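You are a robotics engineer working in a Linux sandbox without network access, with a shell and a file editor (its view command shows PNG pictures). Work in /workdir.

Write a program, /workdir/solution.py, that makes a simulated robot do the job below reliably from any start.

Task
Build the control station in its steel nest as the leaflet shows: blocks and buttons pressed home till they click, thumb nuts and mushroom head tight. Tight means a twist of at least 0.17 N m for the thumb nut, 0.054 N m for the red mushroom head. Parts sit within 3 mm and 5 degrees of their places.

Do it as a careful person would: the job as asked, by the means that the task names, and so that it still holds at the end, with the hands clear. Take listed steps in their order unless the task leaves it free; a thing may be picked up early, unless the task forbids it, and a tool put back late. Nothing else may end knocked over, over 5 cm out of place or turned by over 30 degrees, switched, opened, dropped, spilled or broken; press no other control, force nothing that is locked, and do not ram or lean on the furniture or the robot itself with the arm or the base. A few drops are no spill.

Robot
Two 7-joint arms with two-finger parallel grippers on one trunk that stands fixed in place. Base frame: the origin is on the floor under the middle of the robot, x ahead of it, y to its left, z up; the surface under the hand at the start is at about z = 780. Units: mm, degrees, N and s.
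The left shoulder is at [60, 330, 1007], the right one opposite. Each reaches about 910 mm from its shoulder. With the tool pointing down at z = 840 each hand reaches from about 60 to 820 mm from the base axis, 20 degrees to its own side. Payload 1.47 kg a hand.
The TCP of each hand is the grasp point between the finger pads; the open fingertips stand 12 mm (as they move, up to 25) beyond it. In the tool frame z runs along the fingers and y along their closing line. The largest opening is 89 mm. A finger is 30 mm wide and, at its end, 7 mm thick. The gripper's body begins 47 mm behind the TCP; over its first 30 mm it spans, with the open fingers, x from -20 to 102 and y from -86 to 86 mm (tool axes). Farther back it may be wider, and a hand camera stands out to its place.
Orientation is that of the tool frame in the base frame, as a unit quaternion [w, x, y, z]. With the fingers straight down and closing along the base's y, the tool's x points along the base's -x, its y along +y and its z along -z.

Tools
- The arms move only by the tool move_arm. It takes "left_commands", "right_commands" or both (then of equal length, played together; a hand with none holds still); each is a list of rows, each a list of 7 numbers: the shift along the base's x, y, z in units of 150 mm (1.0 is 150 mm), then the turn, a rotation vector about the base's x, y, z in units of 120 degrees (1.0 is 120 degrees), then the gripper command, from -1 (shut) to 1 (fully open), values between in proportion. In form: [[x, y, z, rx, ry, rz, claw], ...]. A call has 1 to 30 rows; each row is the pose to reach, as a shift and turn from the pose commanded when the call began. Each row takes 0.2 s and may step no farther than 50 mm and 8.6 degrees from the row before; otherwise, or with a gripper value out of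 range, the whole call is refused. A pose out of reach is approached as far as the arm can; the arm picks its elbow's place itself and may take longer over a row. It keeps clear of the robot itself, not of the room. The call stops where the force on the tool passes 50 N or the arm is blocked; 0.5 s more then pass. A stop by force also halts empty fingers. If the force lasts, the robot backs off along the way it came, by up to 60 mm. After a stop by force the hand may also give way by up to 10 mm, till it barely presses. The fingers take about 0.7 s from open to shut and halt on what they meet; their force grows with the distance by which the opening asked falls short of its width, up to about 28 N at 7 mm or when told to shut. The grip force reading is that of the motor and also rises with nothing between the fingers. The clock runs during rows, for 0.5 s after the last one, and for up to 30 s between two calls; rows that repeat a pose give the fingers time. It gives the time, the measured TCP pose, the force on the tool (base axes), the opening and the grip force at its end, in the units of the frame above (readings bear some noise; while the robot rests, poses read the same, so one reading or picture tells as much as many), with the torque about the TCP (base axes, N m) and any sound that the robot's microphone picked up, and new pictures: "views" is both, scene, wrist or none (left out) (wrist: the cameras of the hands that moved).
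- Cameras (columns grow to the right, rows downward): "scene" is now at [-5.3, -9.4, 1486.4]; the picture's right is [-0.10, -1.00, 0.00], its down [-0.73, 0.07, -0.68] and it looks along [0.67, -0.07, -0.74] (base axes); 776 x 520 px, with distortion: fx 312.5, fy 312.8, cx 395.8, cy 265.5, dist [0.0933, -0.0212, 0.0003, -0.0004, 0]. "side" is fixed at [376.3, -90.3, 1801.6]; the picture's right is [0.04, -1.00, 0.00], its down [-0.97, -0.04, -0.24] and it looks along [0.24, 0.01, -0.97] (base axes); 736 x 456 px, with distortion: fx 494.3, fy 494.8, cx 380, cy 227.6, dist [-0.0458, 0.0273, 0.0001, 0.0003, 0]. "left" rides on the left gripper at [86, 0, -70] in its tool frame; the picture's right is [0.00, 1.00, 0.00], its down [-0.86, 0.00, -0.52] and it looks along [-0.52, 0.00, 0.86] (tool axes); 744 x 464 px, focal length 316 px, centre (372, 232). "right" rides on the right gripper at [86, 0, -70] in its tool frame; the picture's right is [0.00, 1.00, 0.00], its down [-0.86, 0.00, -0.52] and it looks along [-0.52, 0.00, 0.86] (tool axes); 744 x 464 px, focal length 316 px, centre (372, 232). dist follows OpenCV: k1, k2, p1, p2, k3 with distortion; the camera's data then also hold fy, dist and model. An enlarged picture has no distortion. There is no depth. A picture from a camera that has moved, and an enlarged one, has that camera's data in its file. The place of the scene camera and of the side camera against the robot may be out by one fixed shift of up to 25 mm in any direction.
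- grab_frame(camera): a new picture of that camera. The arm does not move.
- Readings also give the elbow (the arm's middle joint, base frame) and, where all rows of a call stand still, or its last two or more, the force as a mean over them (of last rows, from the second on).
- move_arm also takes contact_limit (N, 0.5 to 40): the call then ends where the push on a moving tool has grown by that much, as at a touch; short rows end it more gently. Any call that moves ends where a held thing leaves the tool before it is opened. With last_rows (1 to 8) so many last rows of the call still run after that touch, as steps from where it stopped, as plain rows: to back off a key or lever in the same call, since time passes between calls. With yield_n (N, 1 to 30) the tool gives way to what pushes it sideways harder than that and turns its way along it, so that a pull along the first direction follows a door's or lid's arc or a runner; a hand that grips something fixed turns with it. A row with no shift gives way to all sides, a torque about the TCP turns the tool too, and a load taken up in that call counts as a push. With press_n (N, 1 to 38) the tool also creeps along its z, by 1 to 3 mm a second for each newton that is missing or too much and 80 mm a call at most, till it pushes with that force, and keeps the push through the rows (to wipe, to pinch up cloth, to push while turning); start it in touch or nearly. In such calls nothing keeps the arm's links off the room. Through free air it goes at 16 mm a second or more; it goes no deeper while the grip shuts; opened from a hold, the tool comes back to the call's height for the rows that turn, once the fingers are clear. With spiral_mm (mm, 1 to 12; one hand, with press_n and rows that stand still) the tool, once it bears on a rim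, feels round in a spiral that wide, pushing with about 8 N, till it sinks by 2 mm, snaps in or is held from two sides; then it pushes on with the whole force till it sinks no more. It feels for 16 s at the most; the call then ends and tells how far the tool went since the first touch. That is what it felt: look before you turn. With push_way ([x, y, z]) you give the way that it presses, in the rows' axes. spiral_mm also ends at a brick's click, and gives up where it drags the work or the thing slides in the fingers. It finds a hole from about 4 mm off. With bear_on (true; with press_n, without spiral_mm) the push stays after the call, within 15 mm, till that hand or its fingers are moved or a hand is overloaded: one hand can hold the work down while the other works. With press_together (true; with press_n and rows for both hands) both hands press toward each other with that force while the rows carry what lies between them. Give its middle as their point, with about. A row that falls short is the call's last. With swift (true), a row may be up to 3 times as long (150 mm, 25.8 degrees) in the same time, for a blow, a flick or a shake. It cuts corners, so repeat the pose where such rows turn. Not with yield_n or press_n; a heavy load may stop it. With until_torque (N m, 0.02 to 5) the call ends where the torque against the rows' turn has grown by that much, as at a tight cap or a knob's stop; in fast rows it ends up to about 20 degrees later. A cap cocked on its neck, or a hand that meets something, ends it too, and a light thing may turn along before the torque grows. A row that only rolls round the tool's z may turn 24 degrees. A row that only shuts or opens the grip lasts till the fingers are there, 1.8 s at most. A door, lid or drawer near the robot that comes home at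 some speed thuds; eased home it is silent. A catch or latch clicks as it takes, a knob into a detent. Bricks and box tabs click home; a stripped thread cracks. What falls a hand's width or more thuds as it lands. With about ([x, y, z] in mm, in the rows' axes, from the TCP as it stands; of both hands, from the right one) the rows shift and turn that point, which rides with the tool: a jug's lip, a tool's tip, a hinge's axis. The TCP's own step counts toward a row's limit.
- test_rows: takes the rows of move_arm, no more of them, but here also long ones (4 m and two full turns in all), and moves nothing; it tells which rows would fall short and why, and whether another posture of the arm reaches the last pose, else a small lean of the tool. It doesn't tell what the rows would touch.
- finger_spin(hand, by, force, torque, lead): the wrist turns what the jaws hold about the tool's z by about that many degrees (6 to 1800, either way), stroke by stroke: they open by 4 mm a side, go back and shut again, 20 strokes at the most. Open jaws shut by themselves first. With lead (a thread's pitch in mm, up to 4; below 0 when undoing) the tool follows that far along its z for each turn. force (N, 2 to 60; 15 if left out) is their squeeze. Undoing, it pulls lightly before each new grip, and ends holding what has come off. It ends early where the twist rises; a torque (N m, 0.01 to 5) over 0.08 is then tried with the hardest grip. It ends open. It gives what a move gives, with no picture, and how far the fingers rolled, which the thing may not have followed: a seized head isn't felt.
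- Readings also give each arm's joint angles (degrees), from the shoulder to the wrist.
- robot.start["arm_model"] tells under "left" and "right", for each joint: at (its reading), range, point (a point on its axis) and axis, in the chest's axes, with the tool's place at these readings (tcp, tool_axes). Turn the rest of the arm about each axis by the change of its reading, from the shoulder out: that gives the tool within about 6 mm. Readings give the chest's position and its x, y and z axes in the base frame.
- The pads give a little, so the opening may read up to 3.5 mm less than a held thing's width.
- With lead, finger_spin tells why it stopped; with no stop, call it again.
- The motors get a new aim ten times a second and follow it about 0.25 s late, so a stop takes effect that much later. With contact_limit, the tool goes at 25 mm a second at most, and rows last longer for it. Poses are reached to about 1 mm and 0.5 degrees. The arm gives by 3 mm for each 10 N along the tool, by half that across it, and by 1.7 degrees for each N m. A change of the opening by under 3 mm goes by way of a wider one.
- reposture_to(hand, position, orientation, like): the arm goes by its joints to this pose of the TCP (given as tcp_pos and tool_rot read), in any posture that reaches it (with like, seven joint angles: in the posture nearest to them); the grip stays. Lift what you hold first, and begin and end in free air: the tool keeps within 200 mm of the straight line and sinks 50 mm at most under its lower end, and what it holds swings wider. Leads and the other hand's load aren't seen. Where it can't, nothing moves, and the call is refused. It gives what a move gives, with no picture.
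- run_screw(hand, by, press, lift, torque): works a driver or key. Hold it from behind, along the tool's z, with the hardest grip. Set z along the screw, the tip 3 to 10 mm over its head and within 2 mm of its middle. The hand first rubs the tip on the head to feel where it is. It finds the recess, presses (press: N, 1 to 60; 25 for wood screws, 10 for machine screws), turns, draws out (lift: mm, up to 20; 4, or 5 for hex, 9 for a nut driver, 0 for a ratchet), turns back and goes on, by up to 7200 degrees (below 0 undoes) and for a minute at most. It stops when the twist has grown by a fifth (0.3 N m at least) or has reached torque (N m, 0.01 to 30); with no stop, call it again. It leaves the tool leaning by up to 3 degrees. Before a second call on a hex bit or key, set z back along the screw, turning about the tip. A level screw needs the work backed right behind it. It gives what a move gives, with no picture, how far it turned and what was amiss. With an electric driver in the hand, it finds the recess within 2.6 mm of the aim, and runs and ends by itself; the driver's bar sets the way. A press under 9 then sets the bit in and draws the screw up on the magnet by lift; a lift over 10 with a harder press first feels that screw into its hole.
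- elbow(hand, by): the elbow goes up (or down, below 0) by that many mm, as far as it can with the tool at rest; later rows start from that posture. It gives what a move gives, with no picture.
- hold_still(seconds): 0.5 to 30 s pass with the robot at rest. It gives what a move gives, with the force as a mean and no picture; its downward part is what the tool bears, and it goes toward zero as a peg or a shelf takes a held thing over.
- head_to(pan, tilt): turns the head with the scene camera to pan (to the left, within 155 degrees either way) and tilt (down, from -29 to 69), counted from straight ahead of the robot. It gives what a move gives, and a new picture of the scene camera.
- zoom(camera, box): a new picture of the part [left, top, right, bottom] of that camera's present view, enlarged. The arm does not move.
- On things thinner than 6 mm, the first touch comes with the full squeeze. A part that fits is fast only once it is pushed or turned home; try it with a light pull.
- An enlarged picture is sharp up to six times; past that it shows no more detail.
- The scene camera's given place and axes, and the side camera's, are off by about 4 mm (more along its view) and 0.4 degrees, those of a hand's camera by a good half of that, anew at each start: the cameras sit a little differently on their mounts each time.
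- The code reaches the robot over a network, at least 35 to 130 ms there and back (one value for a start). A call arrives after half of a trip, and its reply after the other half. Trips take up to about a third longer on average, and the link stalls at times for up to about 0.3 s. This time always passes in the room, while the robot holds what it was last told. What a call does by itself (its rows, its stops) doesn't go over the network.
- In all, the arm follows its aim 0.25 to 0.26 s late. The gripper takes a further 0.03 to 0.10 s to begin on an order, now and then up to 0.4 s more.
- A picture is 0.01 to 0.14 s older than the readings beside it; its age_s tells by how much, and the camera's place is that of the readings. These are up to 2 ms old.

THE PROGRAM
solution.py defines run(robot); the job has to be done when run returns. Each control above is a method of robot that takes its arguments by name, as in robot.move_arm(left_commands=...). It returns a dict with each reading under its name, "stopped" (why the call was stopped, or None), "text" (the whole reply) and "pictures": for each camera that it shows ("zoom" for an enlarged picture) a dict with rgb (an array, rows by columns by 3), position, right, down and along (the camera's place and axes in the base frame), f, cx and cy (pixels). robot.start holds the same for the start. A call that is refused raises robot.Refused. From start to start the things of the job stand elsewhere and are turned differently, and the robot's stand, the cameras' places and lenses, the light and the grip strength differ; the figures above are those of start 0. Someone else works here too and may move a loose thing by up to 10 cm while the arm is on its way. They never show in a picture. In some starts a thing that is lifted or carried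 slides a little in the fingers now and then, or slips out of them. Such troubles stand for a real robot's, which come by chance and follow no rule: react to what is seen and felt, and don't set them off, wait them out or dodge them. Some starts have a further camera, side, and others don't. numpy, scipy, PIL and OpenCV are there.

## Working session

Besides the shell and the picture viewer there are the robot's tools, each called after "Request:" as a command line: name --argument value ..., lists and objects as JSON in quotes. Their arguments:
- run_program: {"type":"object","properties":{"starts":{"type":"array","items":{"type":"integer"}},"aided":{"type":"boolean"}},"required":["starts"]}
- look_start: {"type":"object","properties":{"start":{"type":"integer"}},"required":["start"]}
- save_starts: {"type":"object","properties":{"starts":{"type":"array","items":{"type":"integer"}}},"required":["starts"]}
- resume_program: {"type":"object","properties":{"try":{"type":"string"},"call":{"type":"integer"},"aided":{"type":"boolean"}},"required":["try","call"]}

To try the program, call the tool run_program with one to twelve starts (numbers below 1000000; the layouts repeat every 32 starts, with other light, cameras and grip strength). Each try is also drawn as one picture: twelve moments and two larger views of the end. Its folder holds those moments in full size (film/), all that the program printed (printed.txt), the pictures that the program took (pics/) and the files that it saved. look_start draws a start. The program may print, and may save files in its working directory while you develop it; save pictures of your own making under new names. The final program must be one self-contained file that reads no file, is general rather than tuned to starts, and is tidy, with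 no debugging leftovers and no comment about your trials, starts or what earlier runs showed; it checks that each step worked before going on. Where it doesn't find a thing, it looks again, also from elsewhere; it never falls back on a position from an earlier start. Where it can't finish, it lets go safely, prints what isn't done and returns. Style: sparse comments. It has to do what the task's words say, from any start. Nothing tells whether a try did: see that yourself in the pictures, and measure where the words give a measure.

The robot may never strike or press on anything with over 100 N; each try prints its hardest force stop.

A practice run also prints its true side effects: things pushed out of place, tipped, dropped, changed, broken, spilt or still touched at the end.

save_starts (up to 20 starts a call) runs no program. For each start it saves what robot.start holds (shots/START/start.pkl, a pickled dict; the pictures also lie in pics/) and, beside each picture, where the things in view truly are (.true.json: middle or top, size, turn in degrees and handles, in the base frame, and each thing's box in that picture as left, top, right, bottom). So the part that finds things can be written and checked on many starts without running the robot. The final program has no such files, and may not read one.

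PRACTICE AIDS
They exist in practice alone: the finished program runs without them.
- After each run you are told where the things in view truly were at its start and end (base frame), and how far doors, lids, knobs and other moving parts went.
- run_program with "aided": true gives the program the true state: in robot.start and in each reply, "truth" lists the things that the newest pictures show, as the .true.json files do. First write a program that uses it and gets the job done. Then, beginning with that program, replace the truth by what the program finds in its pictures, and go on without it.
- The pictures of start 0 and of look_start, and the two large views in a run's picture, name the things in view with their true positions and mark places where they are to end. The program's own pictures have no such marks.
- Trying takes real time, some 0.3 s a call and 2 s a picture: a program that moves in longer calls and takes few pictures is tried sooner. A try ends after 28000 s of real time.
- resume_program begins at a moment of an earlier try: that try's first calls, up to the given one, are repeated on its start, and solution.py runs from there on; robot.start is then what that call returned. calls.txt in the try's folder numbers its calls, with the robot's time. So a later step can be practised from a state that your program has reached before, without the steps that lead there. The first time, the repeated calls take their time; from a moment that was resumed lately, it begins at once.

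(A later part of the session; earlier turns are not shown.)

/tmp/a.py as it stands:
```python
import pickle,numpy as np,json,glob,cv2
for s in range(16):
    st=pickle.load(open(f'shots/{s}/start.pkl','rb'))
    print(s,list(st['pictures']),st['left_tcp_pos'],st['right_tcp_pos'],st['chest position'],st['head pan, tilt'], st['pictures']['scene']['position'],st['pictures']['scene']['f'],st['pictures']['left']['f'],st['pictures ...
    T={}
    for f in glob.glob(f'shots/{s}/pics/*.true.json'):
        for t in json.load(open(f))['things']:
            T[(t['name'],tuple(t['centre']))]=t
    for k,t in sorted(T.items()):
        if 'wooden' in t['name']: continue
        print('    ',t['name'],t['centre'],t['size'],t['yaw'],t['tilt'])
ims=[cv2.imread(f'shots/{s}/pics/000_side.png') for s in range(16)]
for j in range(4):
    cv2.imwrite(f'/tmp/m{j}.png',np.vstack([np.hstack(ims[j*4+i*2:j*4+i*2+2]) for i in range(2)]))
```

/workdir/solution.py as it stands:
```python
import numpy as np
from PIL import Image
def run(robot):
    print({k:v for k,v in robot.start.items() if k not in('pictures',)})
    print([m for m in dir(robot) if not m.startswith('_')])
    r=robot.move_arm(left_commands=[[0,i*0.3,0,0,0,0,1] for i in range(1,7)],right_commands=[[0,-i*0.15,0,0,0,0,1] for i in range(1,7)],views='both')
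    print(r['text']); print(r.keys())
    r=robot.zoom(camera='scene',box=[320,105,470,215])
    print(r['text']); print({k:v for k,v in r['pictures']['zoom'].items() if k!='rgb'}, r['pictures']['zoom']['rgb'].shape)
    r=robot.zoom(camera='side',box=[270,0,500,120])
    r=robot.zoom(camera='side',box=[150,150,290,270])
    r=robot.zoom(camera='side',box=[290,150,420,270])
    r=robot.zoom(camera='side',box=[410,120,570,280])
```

```bash
cd /workdir; sed -i "s/print('    ',t\['name'\].*/print('    ',t['name'],t['centre'],t.get('size'),t.get('yaw'),t.get('tilt'))/" /tmp/a.py; sed -i "s/ims=\[cv2.imread(f'shots\/{s}\/pics\/000_side.png') for s in range(16)\]/ims=[cv2.resize(cv2.imread((glob.glob(f'shots\/{s}\/pics\/000_side.png')+[f'shots\/{s}\/pics\/000_scene.png'])[0]),(920,570)) for s in range(16)]/" /tmp/a.py; python3 /tmp/a.py > /tmp/a.txt; grep -v '^   ' /tmp/a.txt | tail -6; grep -E 'nest|box|cover' /tmp/a.txt | cut -c1-100; grep -E '^   ' /tmp/a.txt | grep -vE ' 0$'
```

```text
10 ['scene', 'right', 'left', 'side'] [352.9, 169.7, 1122.3] [475.7, -636.1, 1028.4] [0.0, 0.1, 1007.2] [6.1, 48.0] [  -6.2   10.3 1485.3] 341.3 316.2 (464, 744, 3) False
11 ['scene', 'right', 'left', 'side'] [353.7, 168.0, 1110.5] [366.9, -136.9, 1115.7] [-0.0, -0.1, 1006.9] [14.8, 52.9] [ -14.9   23.  1477.4] 306.3 316.2 (464, 744, 3) False
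12 ['scene', 'right', 'left', 'side'] [402.2, 229.2, 1106.5] [375.9, -109.9, 1082.5] [0.1, -0.0, 1006.9] [12.9, 53.1] [ -14.5   20.1 1477.2] 315.4 316.2 (464, 744, 3) False
13 ['scene', 'right', 'left', 'side'] [371.4, 124.1, 1127.0] [388.9, -250.5, 1081.3] [-0.0, 0.0, 1007.1] [3.0, 51.6] [ -10.3    4.9 1479.4] 296.4 316.2 (464, 744, 3) False
14 ['scene', 'right', 'left', 'side'] [291.0, 657.2, 1046.3] [376.3, -108.8, 1112.2] [0.1, -0.0, 1007.2] [8.0, 50.7] [  -9.9   13.  1480.9] 348.0 316.2 (464, 744, 3) False
15 ['scene', 'right', 'left', 'side'] [444.9, 260.1, 1050.8] [359.4, -155.5, 1119.0] [0.1, -0.1, 1007.1] [15.0, 53.1] [ -15.3   23.3 1477. ] 332.9 316.2 (464, 744, 3) False
     station box [578.0, 258.0, 817.0] [190.0, 56.0, 66.0] -86.0 0
     station cover [668.0, 264.0, 795.0] [190.0, 56.0, 22.0] -86.0 0
     steel nest [690.0, -20.0, 789.0] [230.0, 100.0, 18.0] -91.0 0
     station box [490.0, 315.0, 817.0] [190.0, 56.0, 66.0] -90.0 0
     station cover [580.0, 315.0, 795.0] [190.0, 56.0, 22.0] -90.0 0
     steel nest [572.0, 29.0, 789.0] [230.0, 100.0, 18.0] -88.0 0
     station box [535.0, 257.0, 817.0] [190.0, 56.0, 66.0] -91.0 0
     station cover [625.0, 255.0, 795.0] [190.0, 56.0, 22.0] -91.0 0
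     steel nest [483.0, 15.0, 789.0] [230.0, 100.0, 18.0] -174.0 0
     station box [518.0, 435.0, 817.0] [190.0, 56.0, 66.0] 104.0 0
     station cover [719.0, 202.0, 791.0] [190.0, 56.0, 22.0] 92.0 0
     steel nest [575.0, 133.0, 789.0] [230.0, 100.0, 18.0] -94.0 0
     station box [489.0, 307.0, 817.0] [190.0, 56.0, 66.0] -88.0 0
     station cover [579.0, 311.0, 795.0] [190.0, 56.0, 22.0] -88.0 0
     steel nest [443.0, 27.0, 789.0] [230.0, 100.0, 18.0] -81.0 0
     station box [524.0, 261.0, 817.0] [190.0, 56.0, 66.0] -85.0 0
     station cover [614.0, 268.0, 795.0] [190.0, 56.0, 22.0] -85.0 0
     steel nest [650.0, -30.0, 789.0] [230.0, 100.0, 18.0] -89.0 0
     station box [498.0, 414.0, 817.0] [190.0, 56.0, 66.0] -93.0 0
     station cover [588.0, 409.0, 795.0] [190.0, 56.0, 22.0] -93.0 0
     steel nest [563.0, 130.0, 789.0] [230.0, 100.0, 18.0] -90.0 0
     station box [541.0, 458.0, 817.0] [190.0, 56.0, 66.0] -91.0 0
     station cover [631.0, 456.0, 795.0] [190.0, 56.0, 22.0] -91.0 0
     steel nest [500.0, 174.0, 789.0] [230.0, 100.0, 18.0] -137.0 0
     station box [490.0, 465.0, 817.0] [190.0, 56.0, 66.0] -90.0 0
     station cover [580.0, 465.0, 795.0] [190.0, 56.0, 22.0] -90.0 0
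     steel nest [555.0, 143.0, 789.0] [230.0, 100.0, 18.0] -16.0 0
     station box [540.0, 415.0, 817.0] [190.0, 56.0, 66.0] -90.0 0
     station cover [630.0, 415.0, 795.0] [190.0, 56.0, 22.0] -90.0 0
     steel nest [471.0, 204.0, 789.0] [230.0, 100.0, 18.0] 176.0 0
     station box [544.0, 407.0, 817.0] [190.0, 56.0, 66.0] -83.0 0
     station cover [634.0, 417.0, 795.0] [190.0, 56.0, 22.0] -83.0 0
     steel nest [583.0, 184.0, 789.0] [230.0, 100.0, 18.0] -177.0 0
     station box [490.0, 415.0, 817.0] [190.0, 56.0, 66.0] -90.0 0
     station cover [580.0, 415.0, 795.0] [190.0, 56.0, 22.0] -90.0 0
     steel nest [434.0, 127.0, 789.0] [230.0, 100.0, 18.0] 66.0 0
     station box [488.0, 401.0, 817.0] [190.0, 56.0, 66.0] -86.0 0
     station cover [411.0, 367.0, 791.0] [190.0, 56.0, 22.0] -86.0 0
     steel nest [458.0, 70.0, 789.0] [230.0, 100.0, 18.0] -2.0 0
     station box [490.0, 265.0, 817.0] [190.0, 56.0, 66.0] -90.0 0
     station cover [580.0, 265.0, 795.0] [190.0, 56.0, 22.0] -90.0 0
     steel nest [505.0, -10.0, 789.0] [230.0, 100.0, 18.0] -16.0 0
     station box [490.0, 415.0, 817.0] [190.0, 56.0, 66.0] -90.0 0
     station cover [580.0, 415.0, 795.0] [190.0, 56.0, 22.0] -90.0 0
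     steel nest [563.0, 130.0, 789.0] [230.0, 100.0, 18.0] -90.0 0
     station box [490.0, 365.0, 817.0] [190.0, 56.0, 66.0] -90.0 0
     station cover [580.0, 365.0, 795.0] [190.0, 56.0, 22.0] -90.0 0
     steel nest [563.0, 80.0, 789.0] [230.0, 100.0, 18.0] -90.0 0
     red mushroom head [621.0, -373.0, 796.0] [40.0, 40.0, 22.0] -123.0 4
     blue pilot lens [716.0, -10.0, 795.0] [29.0, 29.0, 29.0] -101.0 1
     red mushroom head [707.0, -279.0, 796.0] [40.0, 40.0, 22.0] 137.0 4
     green test key [705.0, -695.0, 816.0] None None None
     blue pilot lens [428.0, -78.0, 796.0] [29.0, 29.0, 29.0] 22.0 11
     red mushroom head [656.0, -152.0, 796.0] [40.0, 40.0, 22.0] 54.0 4
     stop actuator [696.0, 138.0, 799.0] [29.0, 29.0, 38.0] -93.0 1
```

View /tmp/m0.png

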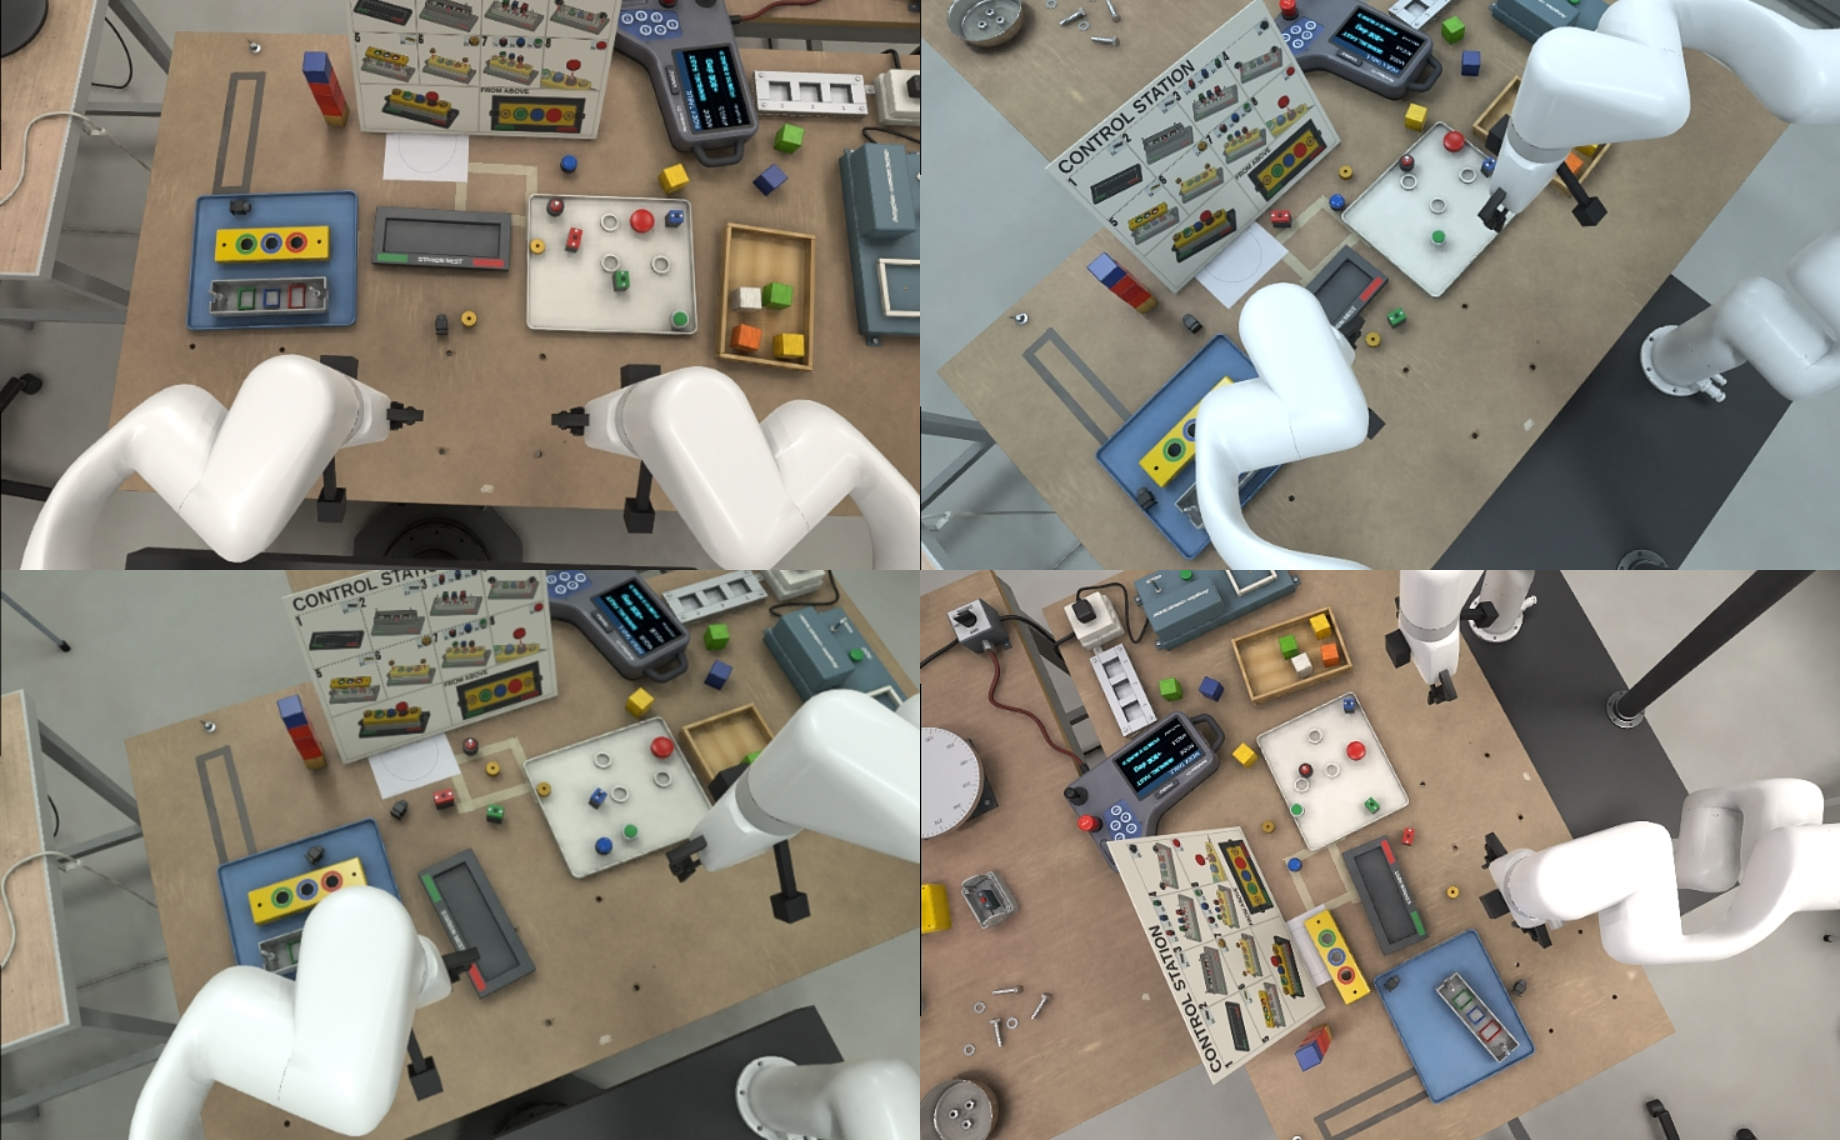

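View /tmp/m1.png

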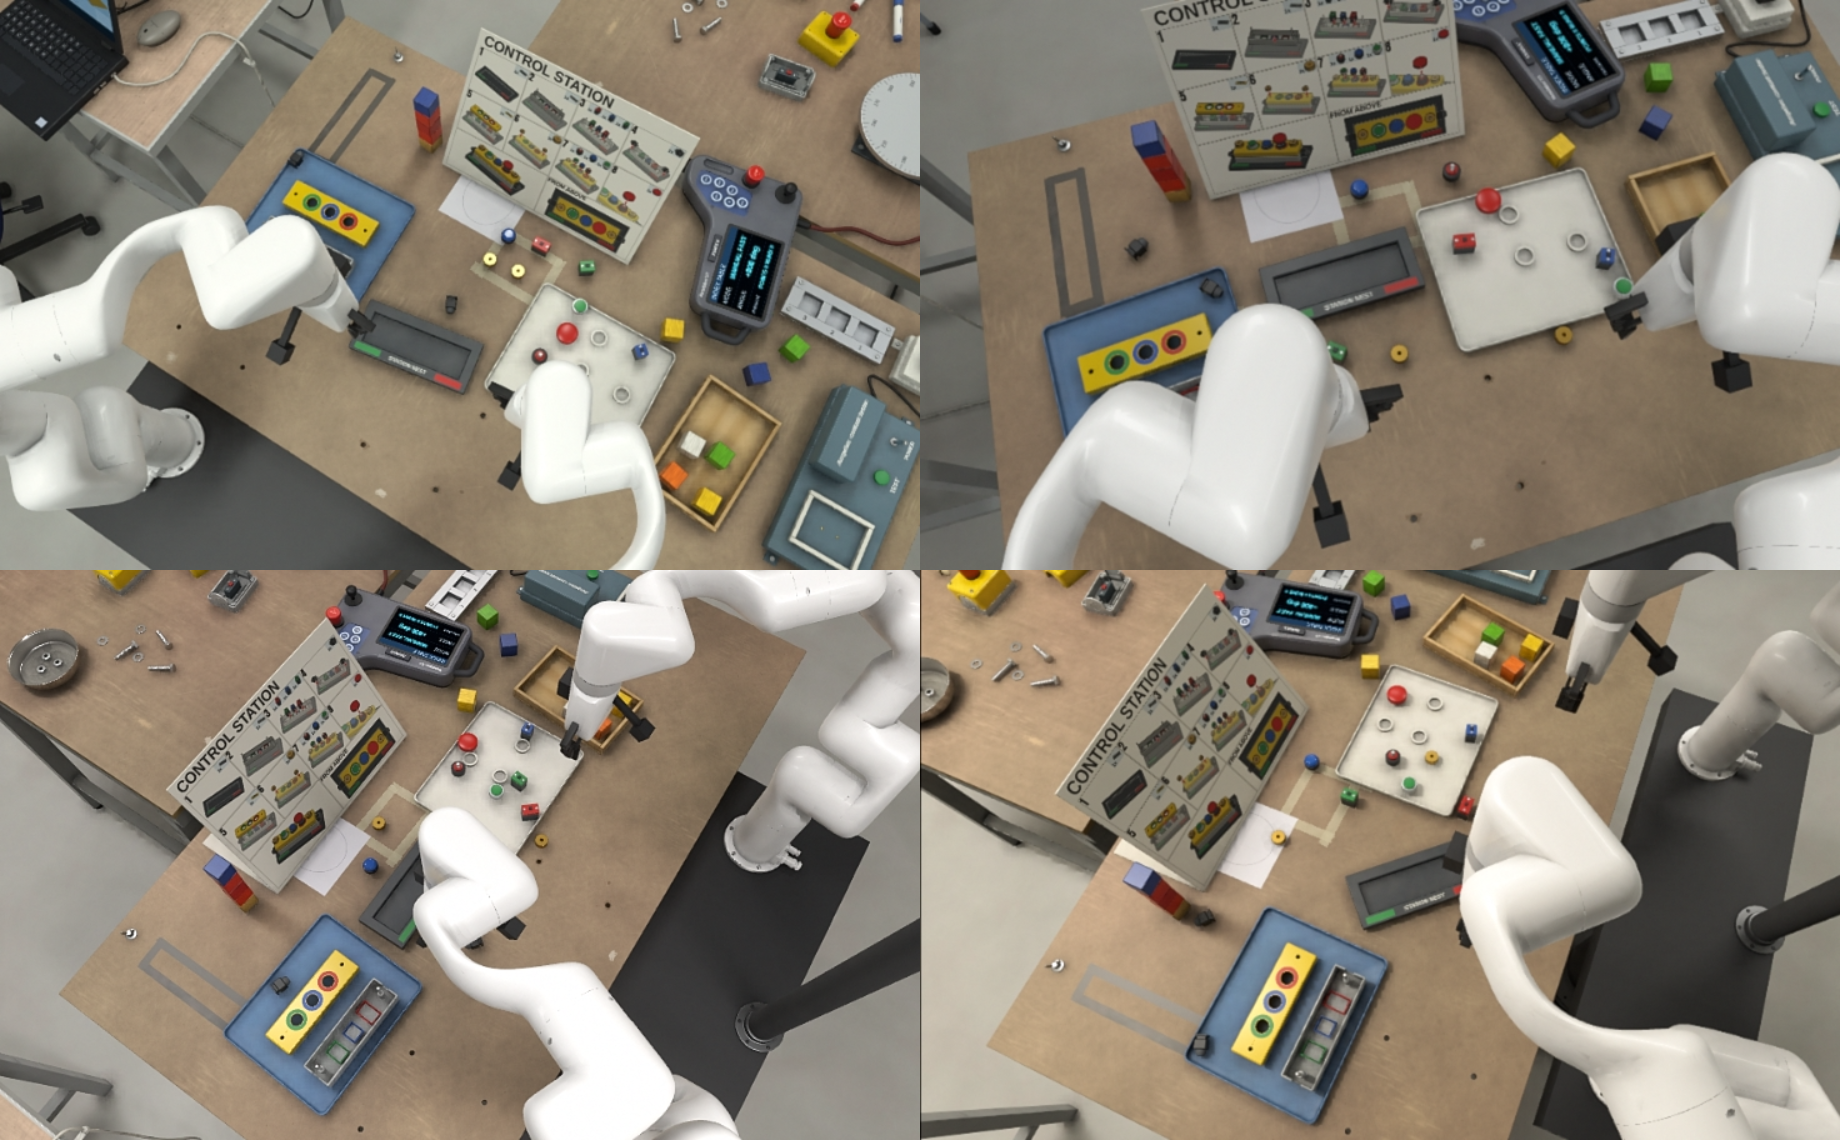

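View /tmp/m2.png

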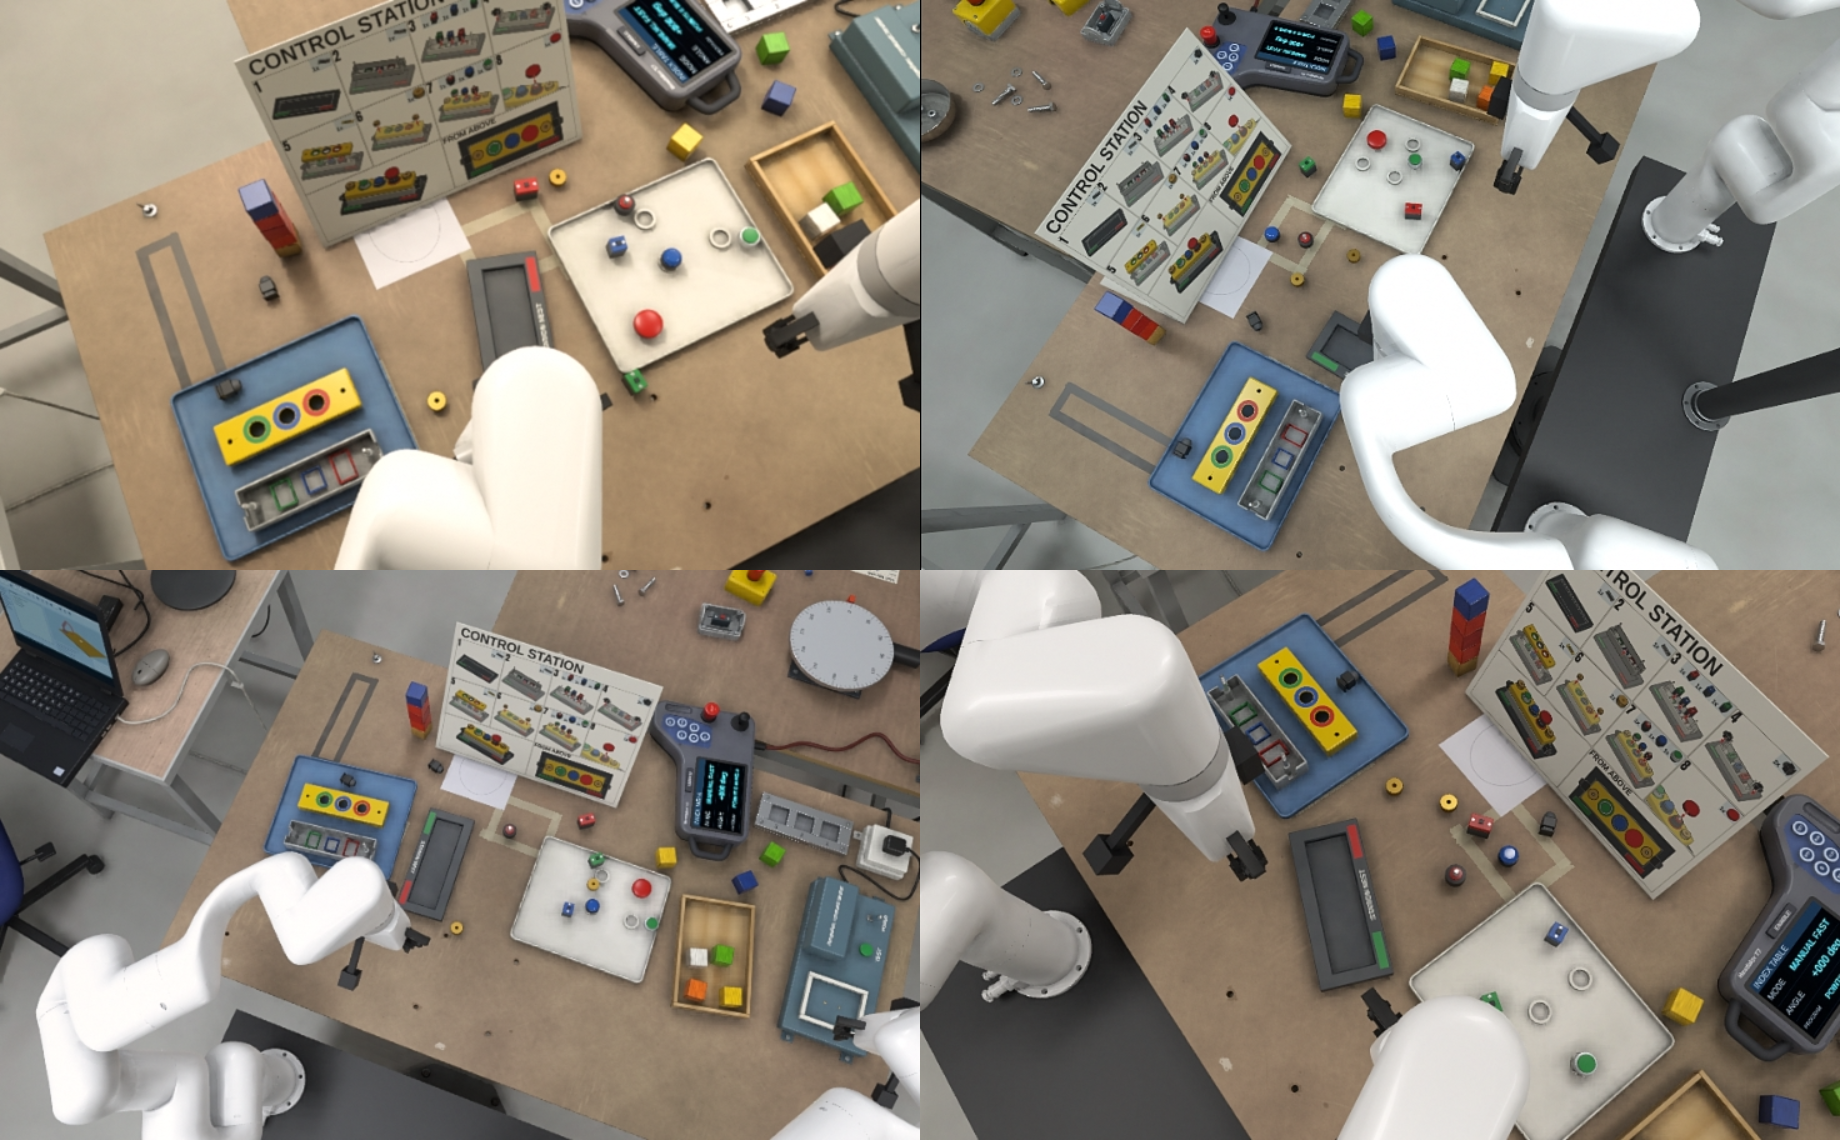

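```bash
mkdir -p /workdir/dev; cd /workdir/dev; cat > x0.py <<'E'
import numpy as np, pickle, cv2
from scipy.spatial.transform import Rotation as Rot
DOWN=np.diag([-1.,1.,-1.])
def rz(d): return Rot.from_euler('z',d,degrees=True).as_matrix()
def ry(d): return Rot.from_euler('y',d,degrees=True).as_matrix()
def rx(d): return Rot.from_euler('x',d,degrees=True).as_matrix()
class X:
    def __init__(s,robot):
        s.robot=robot; s.r=robot.start; s.g={h:(1 if robot.start[h+'_gripper_width']>85 else -1) for h in('left','right')}; s.n=0; s.truth=robot.start.get('truth')
    def pose(s,h):
        q=s.r[h+'_tool_rot']; return np.array(s.r[h+'_tcp_pos'],float),Rot.from_quat([*q[1:],q[0]]).as_matrix()
    def call(s,name,**k):
        r=getattr(s.robot,name)(**k)
        if 'left_tcp_pos' in r: s.r=r
        if r.get('truth'): s.truth=r['truth']
        return r
    def rows(s,h,p=None,R=None,step=40,turn=8):
        p0,R0=s.pose(h); d=np.zeros(3) if p is None else np.array(p,float)-p0
        w=np.zeros(3) if R is None else Rot.from_matrix(R@R0.T).as_rotvec(degrees=True)
        n=int(max(1,np.ceil(np.linalg.norm(d)/step),np.ceil(np.linalg.norm(w)/turn)))
        return [[*(d*i/n/150),*(w*i/n/120),s.g[h]] for i in range(1,n+1)]
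    def go(s,h,p=None,R=None,w=None,step=40,turn=8,hold=0,**k):
        if w is not None: s.g[h]=float(np.clip(w/89*2-1,-1,1))
        rows=s.rows(h,p,R,step,turn); rows+=[rows[-1]]*hold
        r=s.call('move_arm',**{h+'_commands':[[float(v) for v in x] for x in rows[:30]]},**k)
        if len(rows)>30 and not r['stopped']: return s.go(h,p,R,w,step,turn,hold,**k)
        return r
    def rel(s,h,d=(0,0,0),n=1,w=None,rot=(0,0,0),hold=0,**k):
        if w is not None: s.g[h]=float(np.clip(w/89*2-1,-1,1))
        rows=[[*(np.array(d)*i/n/150),*(np.array(rot)*i/n/120),s.g[h]] for i in range(1,n+1)]; rows+=[rows[-1]]*hold
        return s.call('move_arm',**{h+'_commands':[[float(v) for v in x] for x in rows]},**k)
    def show(s,h,tag=''):
        r=s.r; p,R=s.pose(h)
        extra=[l for l in r['text'].split('\n') if not l.startswith(('left','right','chest','head','clock'))]
        print(tag,'t',r['clock'],p,'yaw %.1f'%np.degrees(np.arctan2(-R[1,0],-R[0,0])),'z',R[:,2].round(3)[:2],'F',r[h+'_contact_force'],'T',r[h+'_wrist_torque'],'w',r[h+'_gripper_width'],r[h+'_grip_force'],r['stopped'],extra or '')
    def zoom(s,h,P,rad,tag=None):
        p,R=s.pose(h); c=p+R@[86,0,-70]; A=R@np.array([[0,1,0],[-.856,0,-.517],[-.517,0,.856]]).T
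        v=A.T@(np.array(P)-c); u=np.array([372,232])+316.2*v[:2]/v[2]; k=316.2*rad/v[2]
        k=min(k,232); kx=k*744/464
        u=np.clip(u,[kx,k],[744-kx,464-k])
        r=s.robot.zoom(camera=h,box=[int(u[0]-kx),int(u[1]-k),int(u[0]+kx),int(u[1]+k)])
        pic=r['pictures']['zoom']; pic['tcp']=p; pic['R']=R; pic['hand']=h; pic['truth']=r.get('truth'); pic['w']=s.r[h+'_gripper_width']
        s.n+=1
        pickle.dump(pic,open(f'z{s.n:03d}_{tag}.pkl','wb'))
        return pic
    def find(s,name): return [t for t in s.truth if name in t['name']]
    def view(s,h,P,yaw,dist,pitch=0):
        R=rz(yaw)@DOWN@ry(pitch)
        cam=np.array(P)-dist*(R@[-.517,0,.856])
        return cam-R@[86,0,-70],R
E
cat > e1.py <<'E'
def run(robot):
    x=X(robot); T=list(x.truth)
    def get(n,i=0): return np.array([t for t in T if n in t['name']][i]['centre'])
    x.go('right',[300,-450,1000],DOWN)
    def tour(h,name,P,views,rad):
        for yaw,dist,pitch in views:
            p,R=x.view(h,P,yaw,dist,pitch)
            x.go(h,p,R); x.show(h,name); print('   err',(x.pose(h)[0]-p).round(1),x.r[h+'_joint angles'],x.r[h+'_tool_rot'])
            x.zoom(h,P,rad,name)
    B=get('box'); C=get('cover')
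    tour('left','box',B,[(0,240,0),(0,240,31),(60,240,0),(90,240,0),(135,240,0),(180,240,0)],70)
    tour('left','cover',C,[(180,240,0),(90,240,0),(0,240,0),(0,240,31)],70)
    tour('left','boxend',B+[0,80,0],[(0,220,0),(90,220,-10),(90,220,31)],45)
    tour('left','gland',get('gland',1),[(0,200,0),(0,200,31),(90,200,-10),(135,200,0)],25)
    tour('left','nut',get('nut',1),[(90,200,-10),(0,200,31)],25)
    tour('left','nest',get('nest'),[(0,260,0),(45,260,0),(90,260,0)],80)
    x.go('left',[300,450,1000],rz(45)@DOWN)
    for n in('green contact','red contact','green run','mushroom','stop act','blue lamp','pilot'):
        tour('right',n.replace(' ','_'),get(n),[(0,220,-8),(-45,220,0)],28)
E
cat x0.py e1.py > ../solution.py
```

```text
(no output)
```

Request:
run_program --starts '[0]' --aided true

```text
start 0: the program ran to its end; ended at 83 s after 74 calls; force stops 0; side effects: none; picture: runs/003_start0/film.png
truly, at the start (base frame, mm): steel nest middle [690.0, -20.0, 789.0], turned -91.0 degrees; station box middle [578.0, 258.0, 817.0], turned -86.0 degrees; cable gland middle [734.0, 328.0, 794.0], turned -86.0 degrees; cable gland middle [543.0, -26.0, 790.0], turned 5.0 degrees; station cover middle [668.0, 264.0, 795.0], turned -86.0 degrees; green contact block middle [624.0, -319.0, 801.0], turned -85.0 degrees; blue lamp block middle [736.0, -412.0, 801.0], turned -179.0 degrees; red contact block middle [692.0, -241.0, 801.0], turned 78.0 degrees; thumb nut middle [680.0, -181.0, 792.0], turned 32.0 degrees; thumb nut middle [554.0, -70.0, 788.0], turned -83.0 degrees; green run button middle [563.0, -413.0, 797.0], turned 159.0 degrees; blue pilot lens middle [832.0, -234.0, 794.0], turned 57.0 degrees; stop actuator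 middle [749.0, -210.0, 803.0], turned -109.0 degrees; red mushroom head middle [731.0, -358.0, 795.0], turned 179.0 degrees; button tray middle [658.0, -305.0, 787.0], turned -90.0 degrees; orange wooden block middle [535.0, -520.0, 802.0], turned -14.0 degrees
truly, at the end (base frame, mm): steel nest middle [690.0, -20.0, 789.0], turned -91.0 degrees; station box middle [578.0, 258.0, 817.0], turned -86.0 degrees; cable gland middle [734.0, 328.0, 794.0], turned -86.0 degrees; cable gland middle [543.0, -26.0, 790.0], turned 5.0 degrees; station cover middle [668.0, 264.0, 795.0], turned -86.0 degrees; green contact block middle [624.0, -319.0, 801.0], turned -85.0 degrees; blue lamp block middle [736.0, -412.0, 801.0], turned -179.0 degrees; red contact block middle [692.0, -241.0, 801.0], turned 78.0 degrees; thumb nut middle [680.0, -181.0, 792.0], turned 32.0 degrees; thumb nut middle [554.0, -70.0, 788.0], turned -83.0 degrees; green run button middle [563.0, -413.0, 797.0], turned 159.0 degrees; blue pilot lens middle [832.0, -234.0, 794.0], turned 57.0 degrees; stop actuator middle [749.0, -210.0, 803.0], turned -109.0 degrees; red mushroom head middle [731.0, -358.0, 795.0], turned 179.0 degrees; button tray middle [658.0, -305.0, 787.0], turned -90.0 degrees; yellow wooden block middle [810.0, -415.0, 797.0], turned 22.0 degrees
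4, -138.5] [0.068, -0.001, 0.998, 0.0]
red_contact t 61.6 [ 673.1 -221.3  918.6] yaw -45.3 z [0. 0.] F [-0.1, -0.6, 0.4] T [0.02, 0.0, -0.02] w 89.1 0.0 None 
   err [ 0.7  0.1 -0.7] [148.7, -52.2, -112.6, 77.7, -47.7, 80.5, -99.9] [0.0, 0.385, 0.923, 0.0]
green_run t 64.5 [ 518.4 -412.   910.4] yaw 0.2 z [0.14  0.002] F [-0.8, -0.2, 0.8] T [-0.01, 0.0, 0.03] w 89.1 0.3 None 
   err [-0.7  1.   0.1] [83.7, -49.6, -81.7, 126.7, -56.0, 65.4, -151.3] [0.07, -0.002, 0.998, 0.001]
green_run t 67.2 [ 543.  -394.7  915.7] yaw -45.2 z [-0.001 -0.002] F [-0.6, 0.2, 0.5] T [-0.01, 0.04, -0.02] w 89.1 0.1 None 
   err [-0.4 -1.3  0.4] [98.4, -38.5, -93.3, 115.3, -42.1, 68.6, -112.4] [0.0, 0.384, 0.923, -0.001]
mushroom t 69.1 [ 687.1 -357.3  907.8] yaw 0.1 z [0.138 0.006] F [0.1, 0.4, -0.5] T [0.06, 0.04, 0.0] w 89.1 0.1 None 
   err [ 0.   0.7 -0.5] [127.4, -55.1, -105.0, 88.0, -57.3, 71.8, -152.2] [0.069, -0.001, 0.998, 0.003]
mushroom t 71.0 [ 711.  -339.5  913.8] yaw -45.3 z [-0.003 -0.003] F [-0.1, 0.4, 0.3] T [0.04, 0.0, -0.02] w 89.1 0.1 None 
   err [-0.4 -1.1  0.5] [144.8, -57.1, -114.7, 66.6, -50.2, 84.2, -113.0] [-0.001, 0.385, 0.923, -0.002]
stop_act t 72.9 [ 705.5 -209.8  916.3] yaw 0.2 z [0.14 0.  ] F [-0.1, -0.4, 0.5] T [-0.03, -0.01, -0.02] w 89.1 0.1 None 
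   err [ 0.4  0.2 -0. ] [148.2, -56.7, -108.2, 77.9, -58.4, 75.7, -141.2] [0.07, -0.002, 0.998, 0.0]
stop_act t 74.9 [ 729.4 -189.8  920.6] yaw -44.9 z [0. 0.] F [-0.1, 0.9, -0.3] T [0.01, 0.01, -0.02] w 89.1 0.1 None 
   err [ 0.   0.6 -0.7] [167.5, -62.7, -117.0, 48.7, -52.3, 90.0, -105.5] [0.0, 0.382, 0.924, 0.0]
blue_lamp t 77.6 [ 692.7 -411.2  914.9] yaw -0.1 z [ 0.144 -0.   ] F [-0.2, -0.5, 0.1] T [0.01, 0.01, -0.02] w 89.1 0.0 None 
   err [0.6 0.8 0.6] [124.6, -55.4, -105.7, 84.8, -56.7, 72.5, -157.9] [0.072, 0.001, 0.997, 0.0]
blue_lamp t 79.5 [ 716.9 -391.4  919.4] yaw -45.2 z [-0.005 -0.002] F [0.2, -0.1, 0.8] T [-0.02, 0.02, 0.03] w 89.1 0.0 None 
   err [0.5 1.  0.1] [143.0, -58.1, -115.6, 61.9, -50.2, 86.0, -118.9] [-0.002, 0.384, 0.923, -0.002]
pilot t 81.4 [ 787.6 -237.7  906.5] yaw 0.2 z [0.136 0.006] F [-0.4, -0.7, 0.0] T [0.07, 0.01, -0.02] w 89.1 0.0 None 
   err [-0.5 -3.7 -0.8] [168.0, -69.2, -114.7, 39.2, -60.9, 84.4, -157.1] [0.068, -0.002, 0.998, 0.003]
pilot t 82.7 [ 790.6 -232.7  907.3] yaw -7.5 z [ 0.12  -0.006] F [0.8, 0.0, 0.7] T [0.04, 0.0, -0.03] w 89.1 0.0 None 
   err [-21.8 -18.3  -5. ] [176.2, -73.9, -109.8, 24.2, -68.1, 90.4, -153.6] [0.06, 0.065, 0.996, 0.001]
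```

```bash
cd /workdir; ls runs/003_start0 | head -50 | tr '\n' ' '; cat > dev/mont.py <<'E'
import sys,pickle,cv2,numpy as np,glob
def mont(ims,cols,out,w=744):
    ims=[cv2.resize(i,(w,int(w*464/744)),interpolation=cv2.INTER_AREA) for i in ims]
    while len(ims)%cols: ims.append(np.zeros_like(ims[0]))
    cv2.imwrite(out,np.vstack([np.hstack(ims[i:i+cols]) for i in range(0,len(ims),cols)]))
if __name__=='__main__':
    cols=int(sys.argv[1]); w=int(sys.argv[2]); ims=[]
    for f in sys.argv[3:]:
        im=pickle.load(open(f,'rb'))['rgb'][...,::-1].copy() if f.endswith('pkl') else cv2.imread(f)
        cv2.putText(im,f.split('/')[-1][:-4],(5,20),0,0.6,(255,0,255),2); ims.append(im)
    mont(ims,cols,'/tmp/m.png',w)
E
python3 dev/mont.py 2 744 runs/003_start0/z00[1-6]*.pkl; head -40 runs/003_start0/printed.txt | grep err
```

```text
calls.txt film film.png pics printed.txt solution.py z001_box.pkl z002_box.pkl z003_box.pkl z004_box.pkl z005_box.pkl z006_box.pkl z007_cover.pkl z008_cover.pkl z009_cover.pkl z010_cover.pkl z011_boxend.pkl z012_boxend.pkl z013_boxend.pkl z014_gland.pkl z015_gland.pkl z016_gland.pkl z017_gland.pkl z018_nut.pkl z019_nut.pkl z020_nest.pkl z021_nest.pkl z022_nest.pkl z023_green_contact.pkl z024_green_contact.pkl z025_red_contact.pkl z026_red_contact.pkl z027_green_run.pkl z028_green_run.pkl z029_mushroom.pkl z030_mushroom.pkl z031_stop_act.pkl z032_stop_act.pkl z033_blue_lamp.pkl z034_blue_lamp.pkl z035_pilot.pkl z036_pilot.pkl    err [ 0.6 -0.5  0.4] [19.7, 4.0, -11.5, 114.7, 1.1, 61.4, -172.3] [-0.001, 0.0, 1.0, -0.001]
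   err [-0.1  0.1  1. ] [6.4, 64.4, -3.8, 18.7, 6.7, 127.1, -173.4] [-0.261, 0.0, 0.965, 0.001]
   err [-0.7  0.4 -0.8] [17.8, 8.3, -6.6, 109.4, 1.9, 62.4, -109.6] [-0.005, -0.5, 0.866, -0.005]
   err [ 0.1 -0.  -0.4] [19.6, 12.3, -8.3, 104.3, 1.9, 63.7, -79.4] [0.001, 0.707, -0.707, -0.001]
   err [-0.  -0.7 -0. ] [21.2, 17.3, -12.6, 97.6, 4.3, 65.8, -37.4] [0.002, 0.925, -0.381, -0.003]
   err [ 0.5 -0.3 -0.7] [23.0, 19.1, -18.2, 95.9, 6.3, 66.2, 3.0] [-0.001, 1.0, -0.002, -0.001]
   err [-0.1  0.9 -0.1] [17.9, 39.7, -19.1, 68.6, 12.4, 73.7, -0.9] [-0.002, 1.0, -0.003, 0.0]
   err [-0.3  0.1  0.1] [11.5, 30.3, -2.4, 81.7, 1.2, 67.8, -80.7] [-0.002, 0.709, -0.705, 0.001]
   err [-0.4 -0.6  0.3] [-1.3, 22.0, 9.5, 94.4, -4.2, 64.3, -170.8] [-0.003, 0.002, 1.0, 0.003]
   err [-32.7   0.    0.2] [2.3, 55.0, 8.7, 38.8, -4.7, 103.7, -171.8] [-0.15, -0.002, 0.989, 0.0]
   err [-0.9  0.8 -1.6] [-47.1, 8.5, 48.1, 115.5, -7.4, 59.2, -175.6] [-0.002, 0.001, 1.0, 0.0]
   err [ 0.3 -0.5  1.8] [-25.3, 15.6, 37.1, 106.9, -21.3, 64.5, -69.0] [-0.06, 0.705, -0.704, -0.064]
   err [-0.1  0.  -0.6] [-53.0, 21.9, 41.2, 104.3, 17.5, 67.0, -111.0] [0.187, 0.681, -0.681, 0.192]
   err [-1.6  0.1  0.3] [-0.6, 35.1, 48.2, 93.9, -28.5, 64.1, -124.9] [0.0, 0.001, 1.0, 0.0]
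   err [-11.4  -0.1   0.9] [23.3, 71.7, 39.7, 20.3, -22.4, 111.5, -140.5] [-0.209, -0.002, 0.978, 0.0]
   err [ 0.  -0.9  0.9] [27.1, 42.2, 22.5, 71.4, -22.2, 77.5, -38.3] [0.059, -0.704, 0.705, 0.064]
   err [ 1.2  1.4 -0.2] [23.0, 33.6, 17.7, 84.8, -10.8, 63.3, -2.1] [0.001, 0.924, -0.382, 0.001]
   err [-0.8  0.  -0.8] [33.8, 52.4, 20.8, 53.9, -23.5, 84.0, -37.9] [0.064, -0.704, 0.704, 0.062]
   err [-17.3 -12.7  -0.6] [30.2, 72.2, 28.0, 17.8, -14.1, 103.4, -102.4] [-0.144, -0.318, 0.937, 0.027]
   err [-0.4 -0.2  0.9] [16.8, 51.2, 31.3, 50.1, -24.2, 83.9, -140.0] [0.0, 0.003, 1.0, 0.002]
```

View /tmp/m.png

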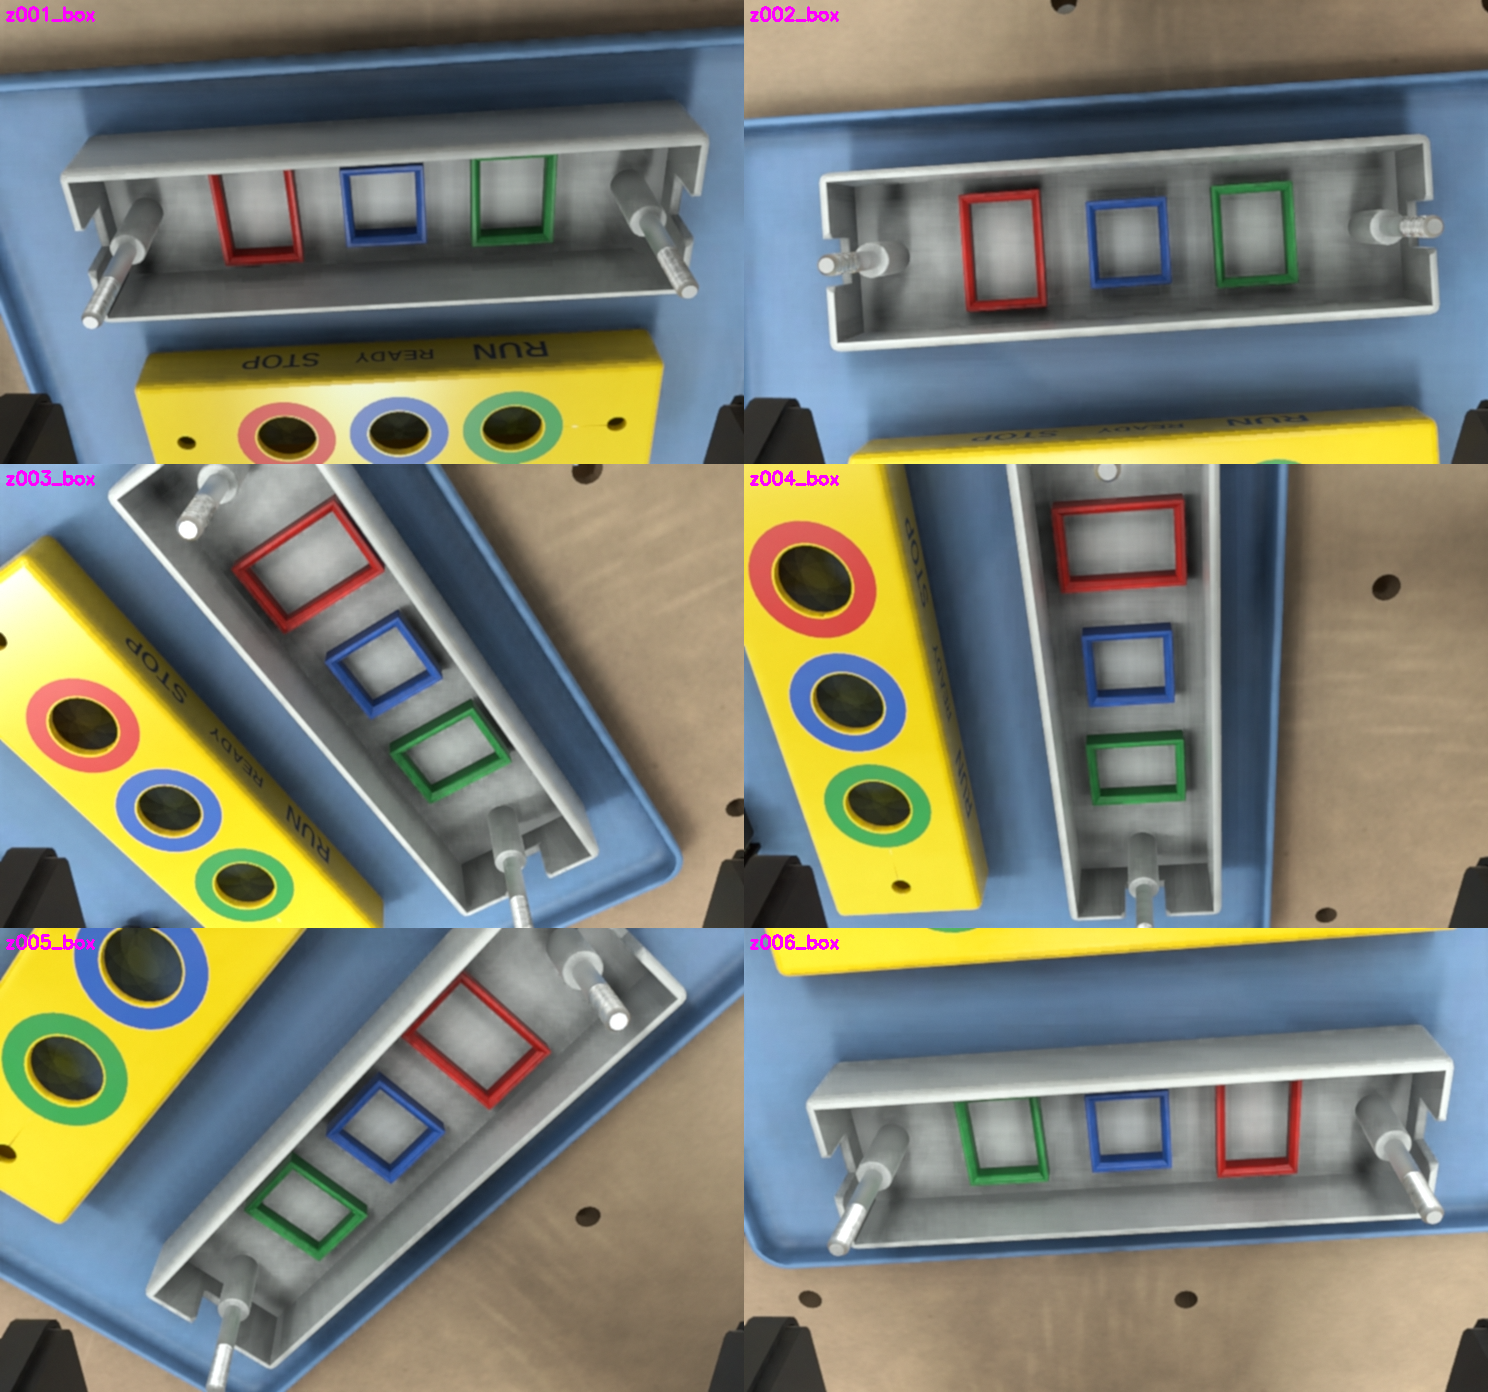

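```bash
cd /workdir; python3 dev/mont.py 3 620 runs/003_start0/z01[1-9]*.pkl runs/003_start0/z02[0-2]*.pkl; cp /tmp/m.png /tmp/m1.png;  python3 dev/mont.py 3 620 runs/003_start0/z02[3-9]*.pkl runs/003_start0/z03[0135]*.pkl runs/003_start0/z032*.pkl
```

```text
(no output)
```

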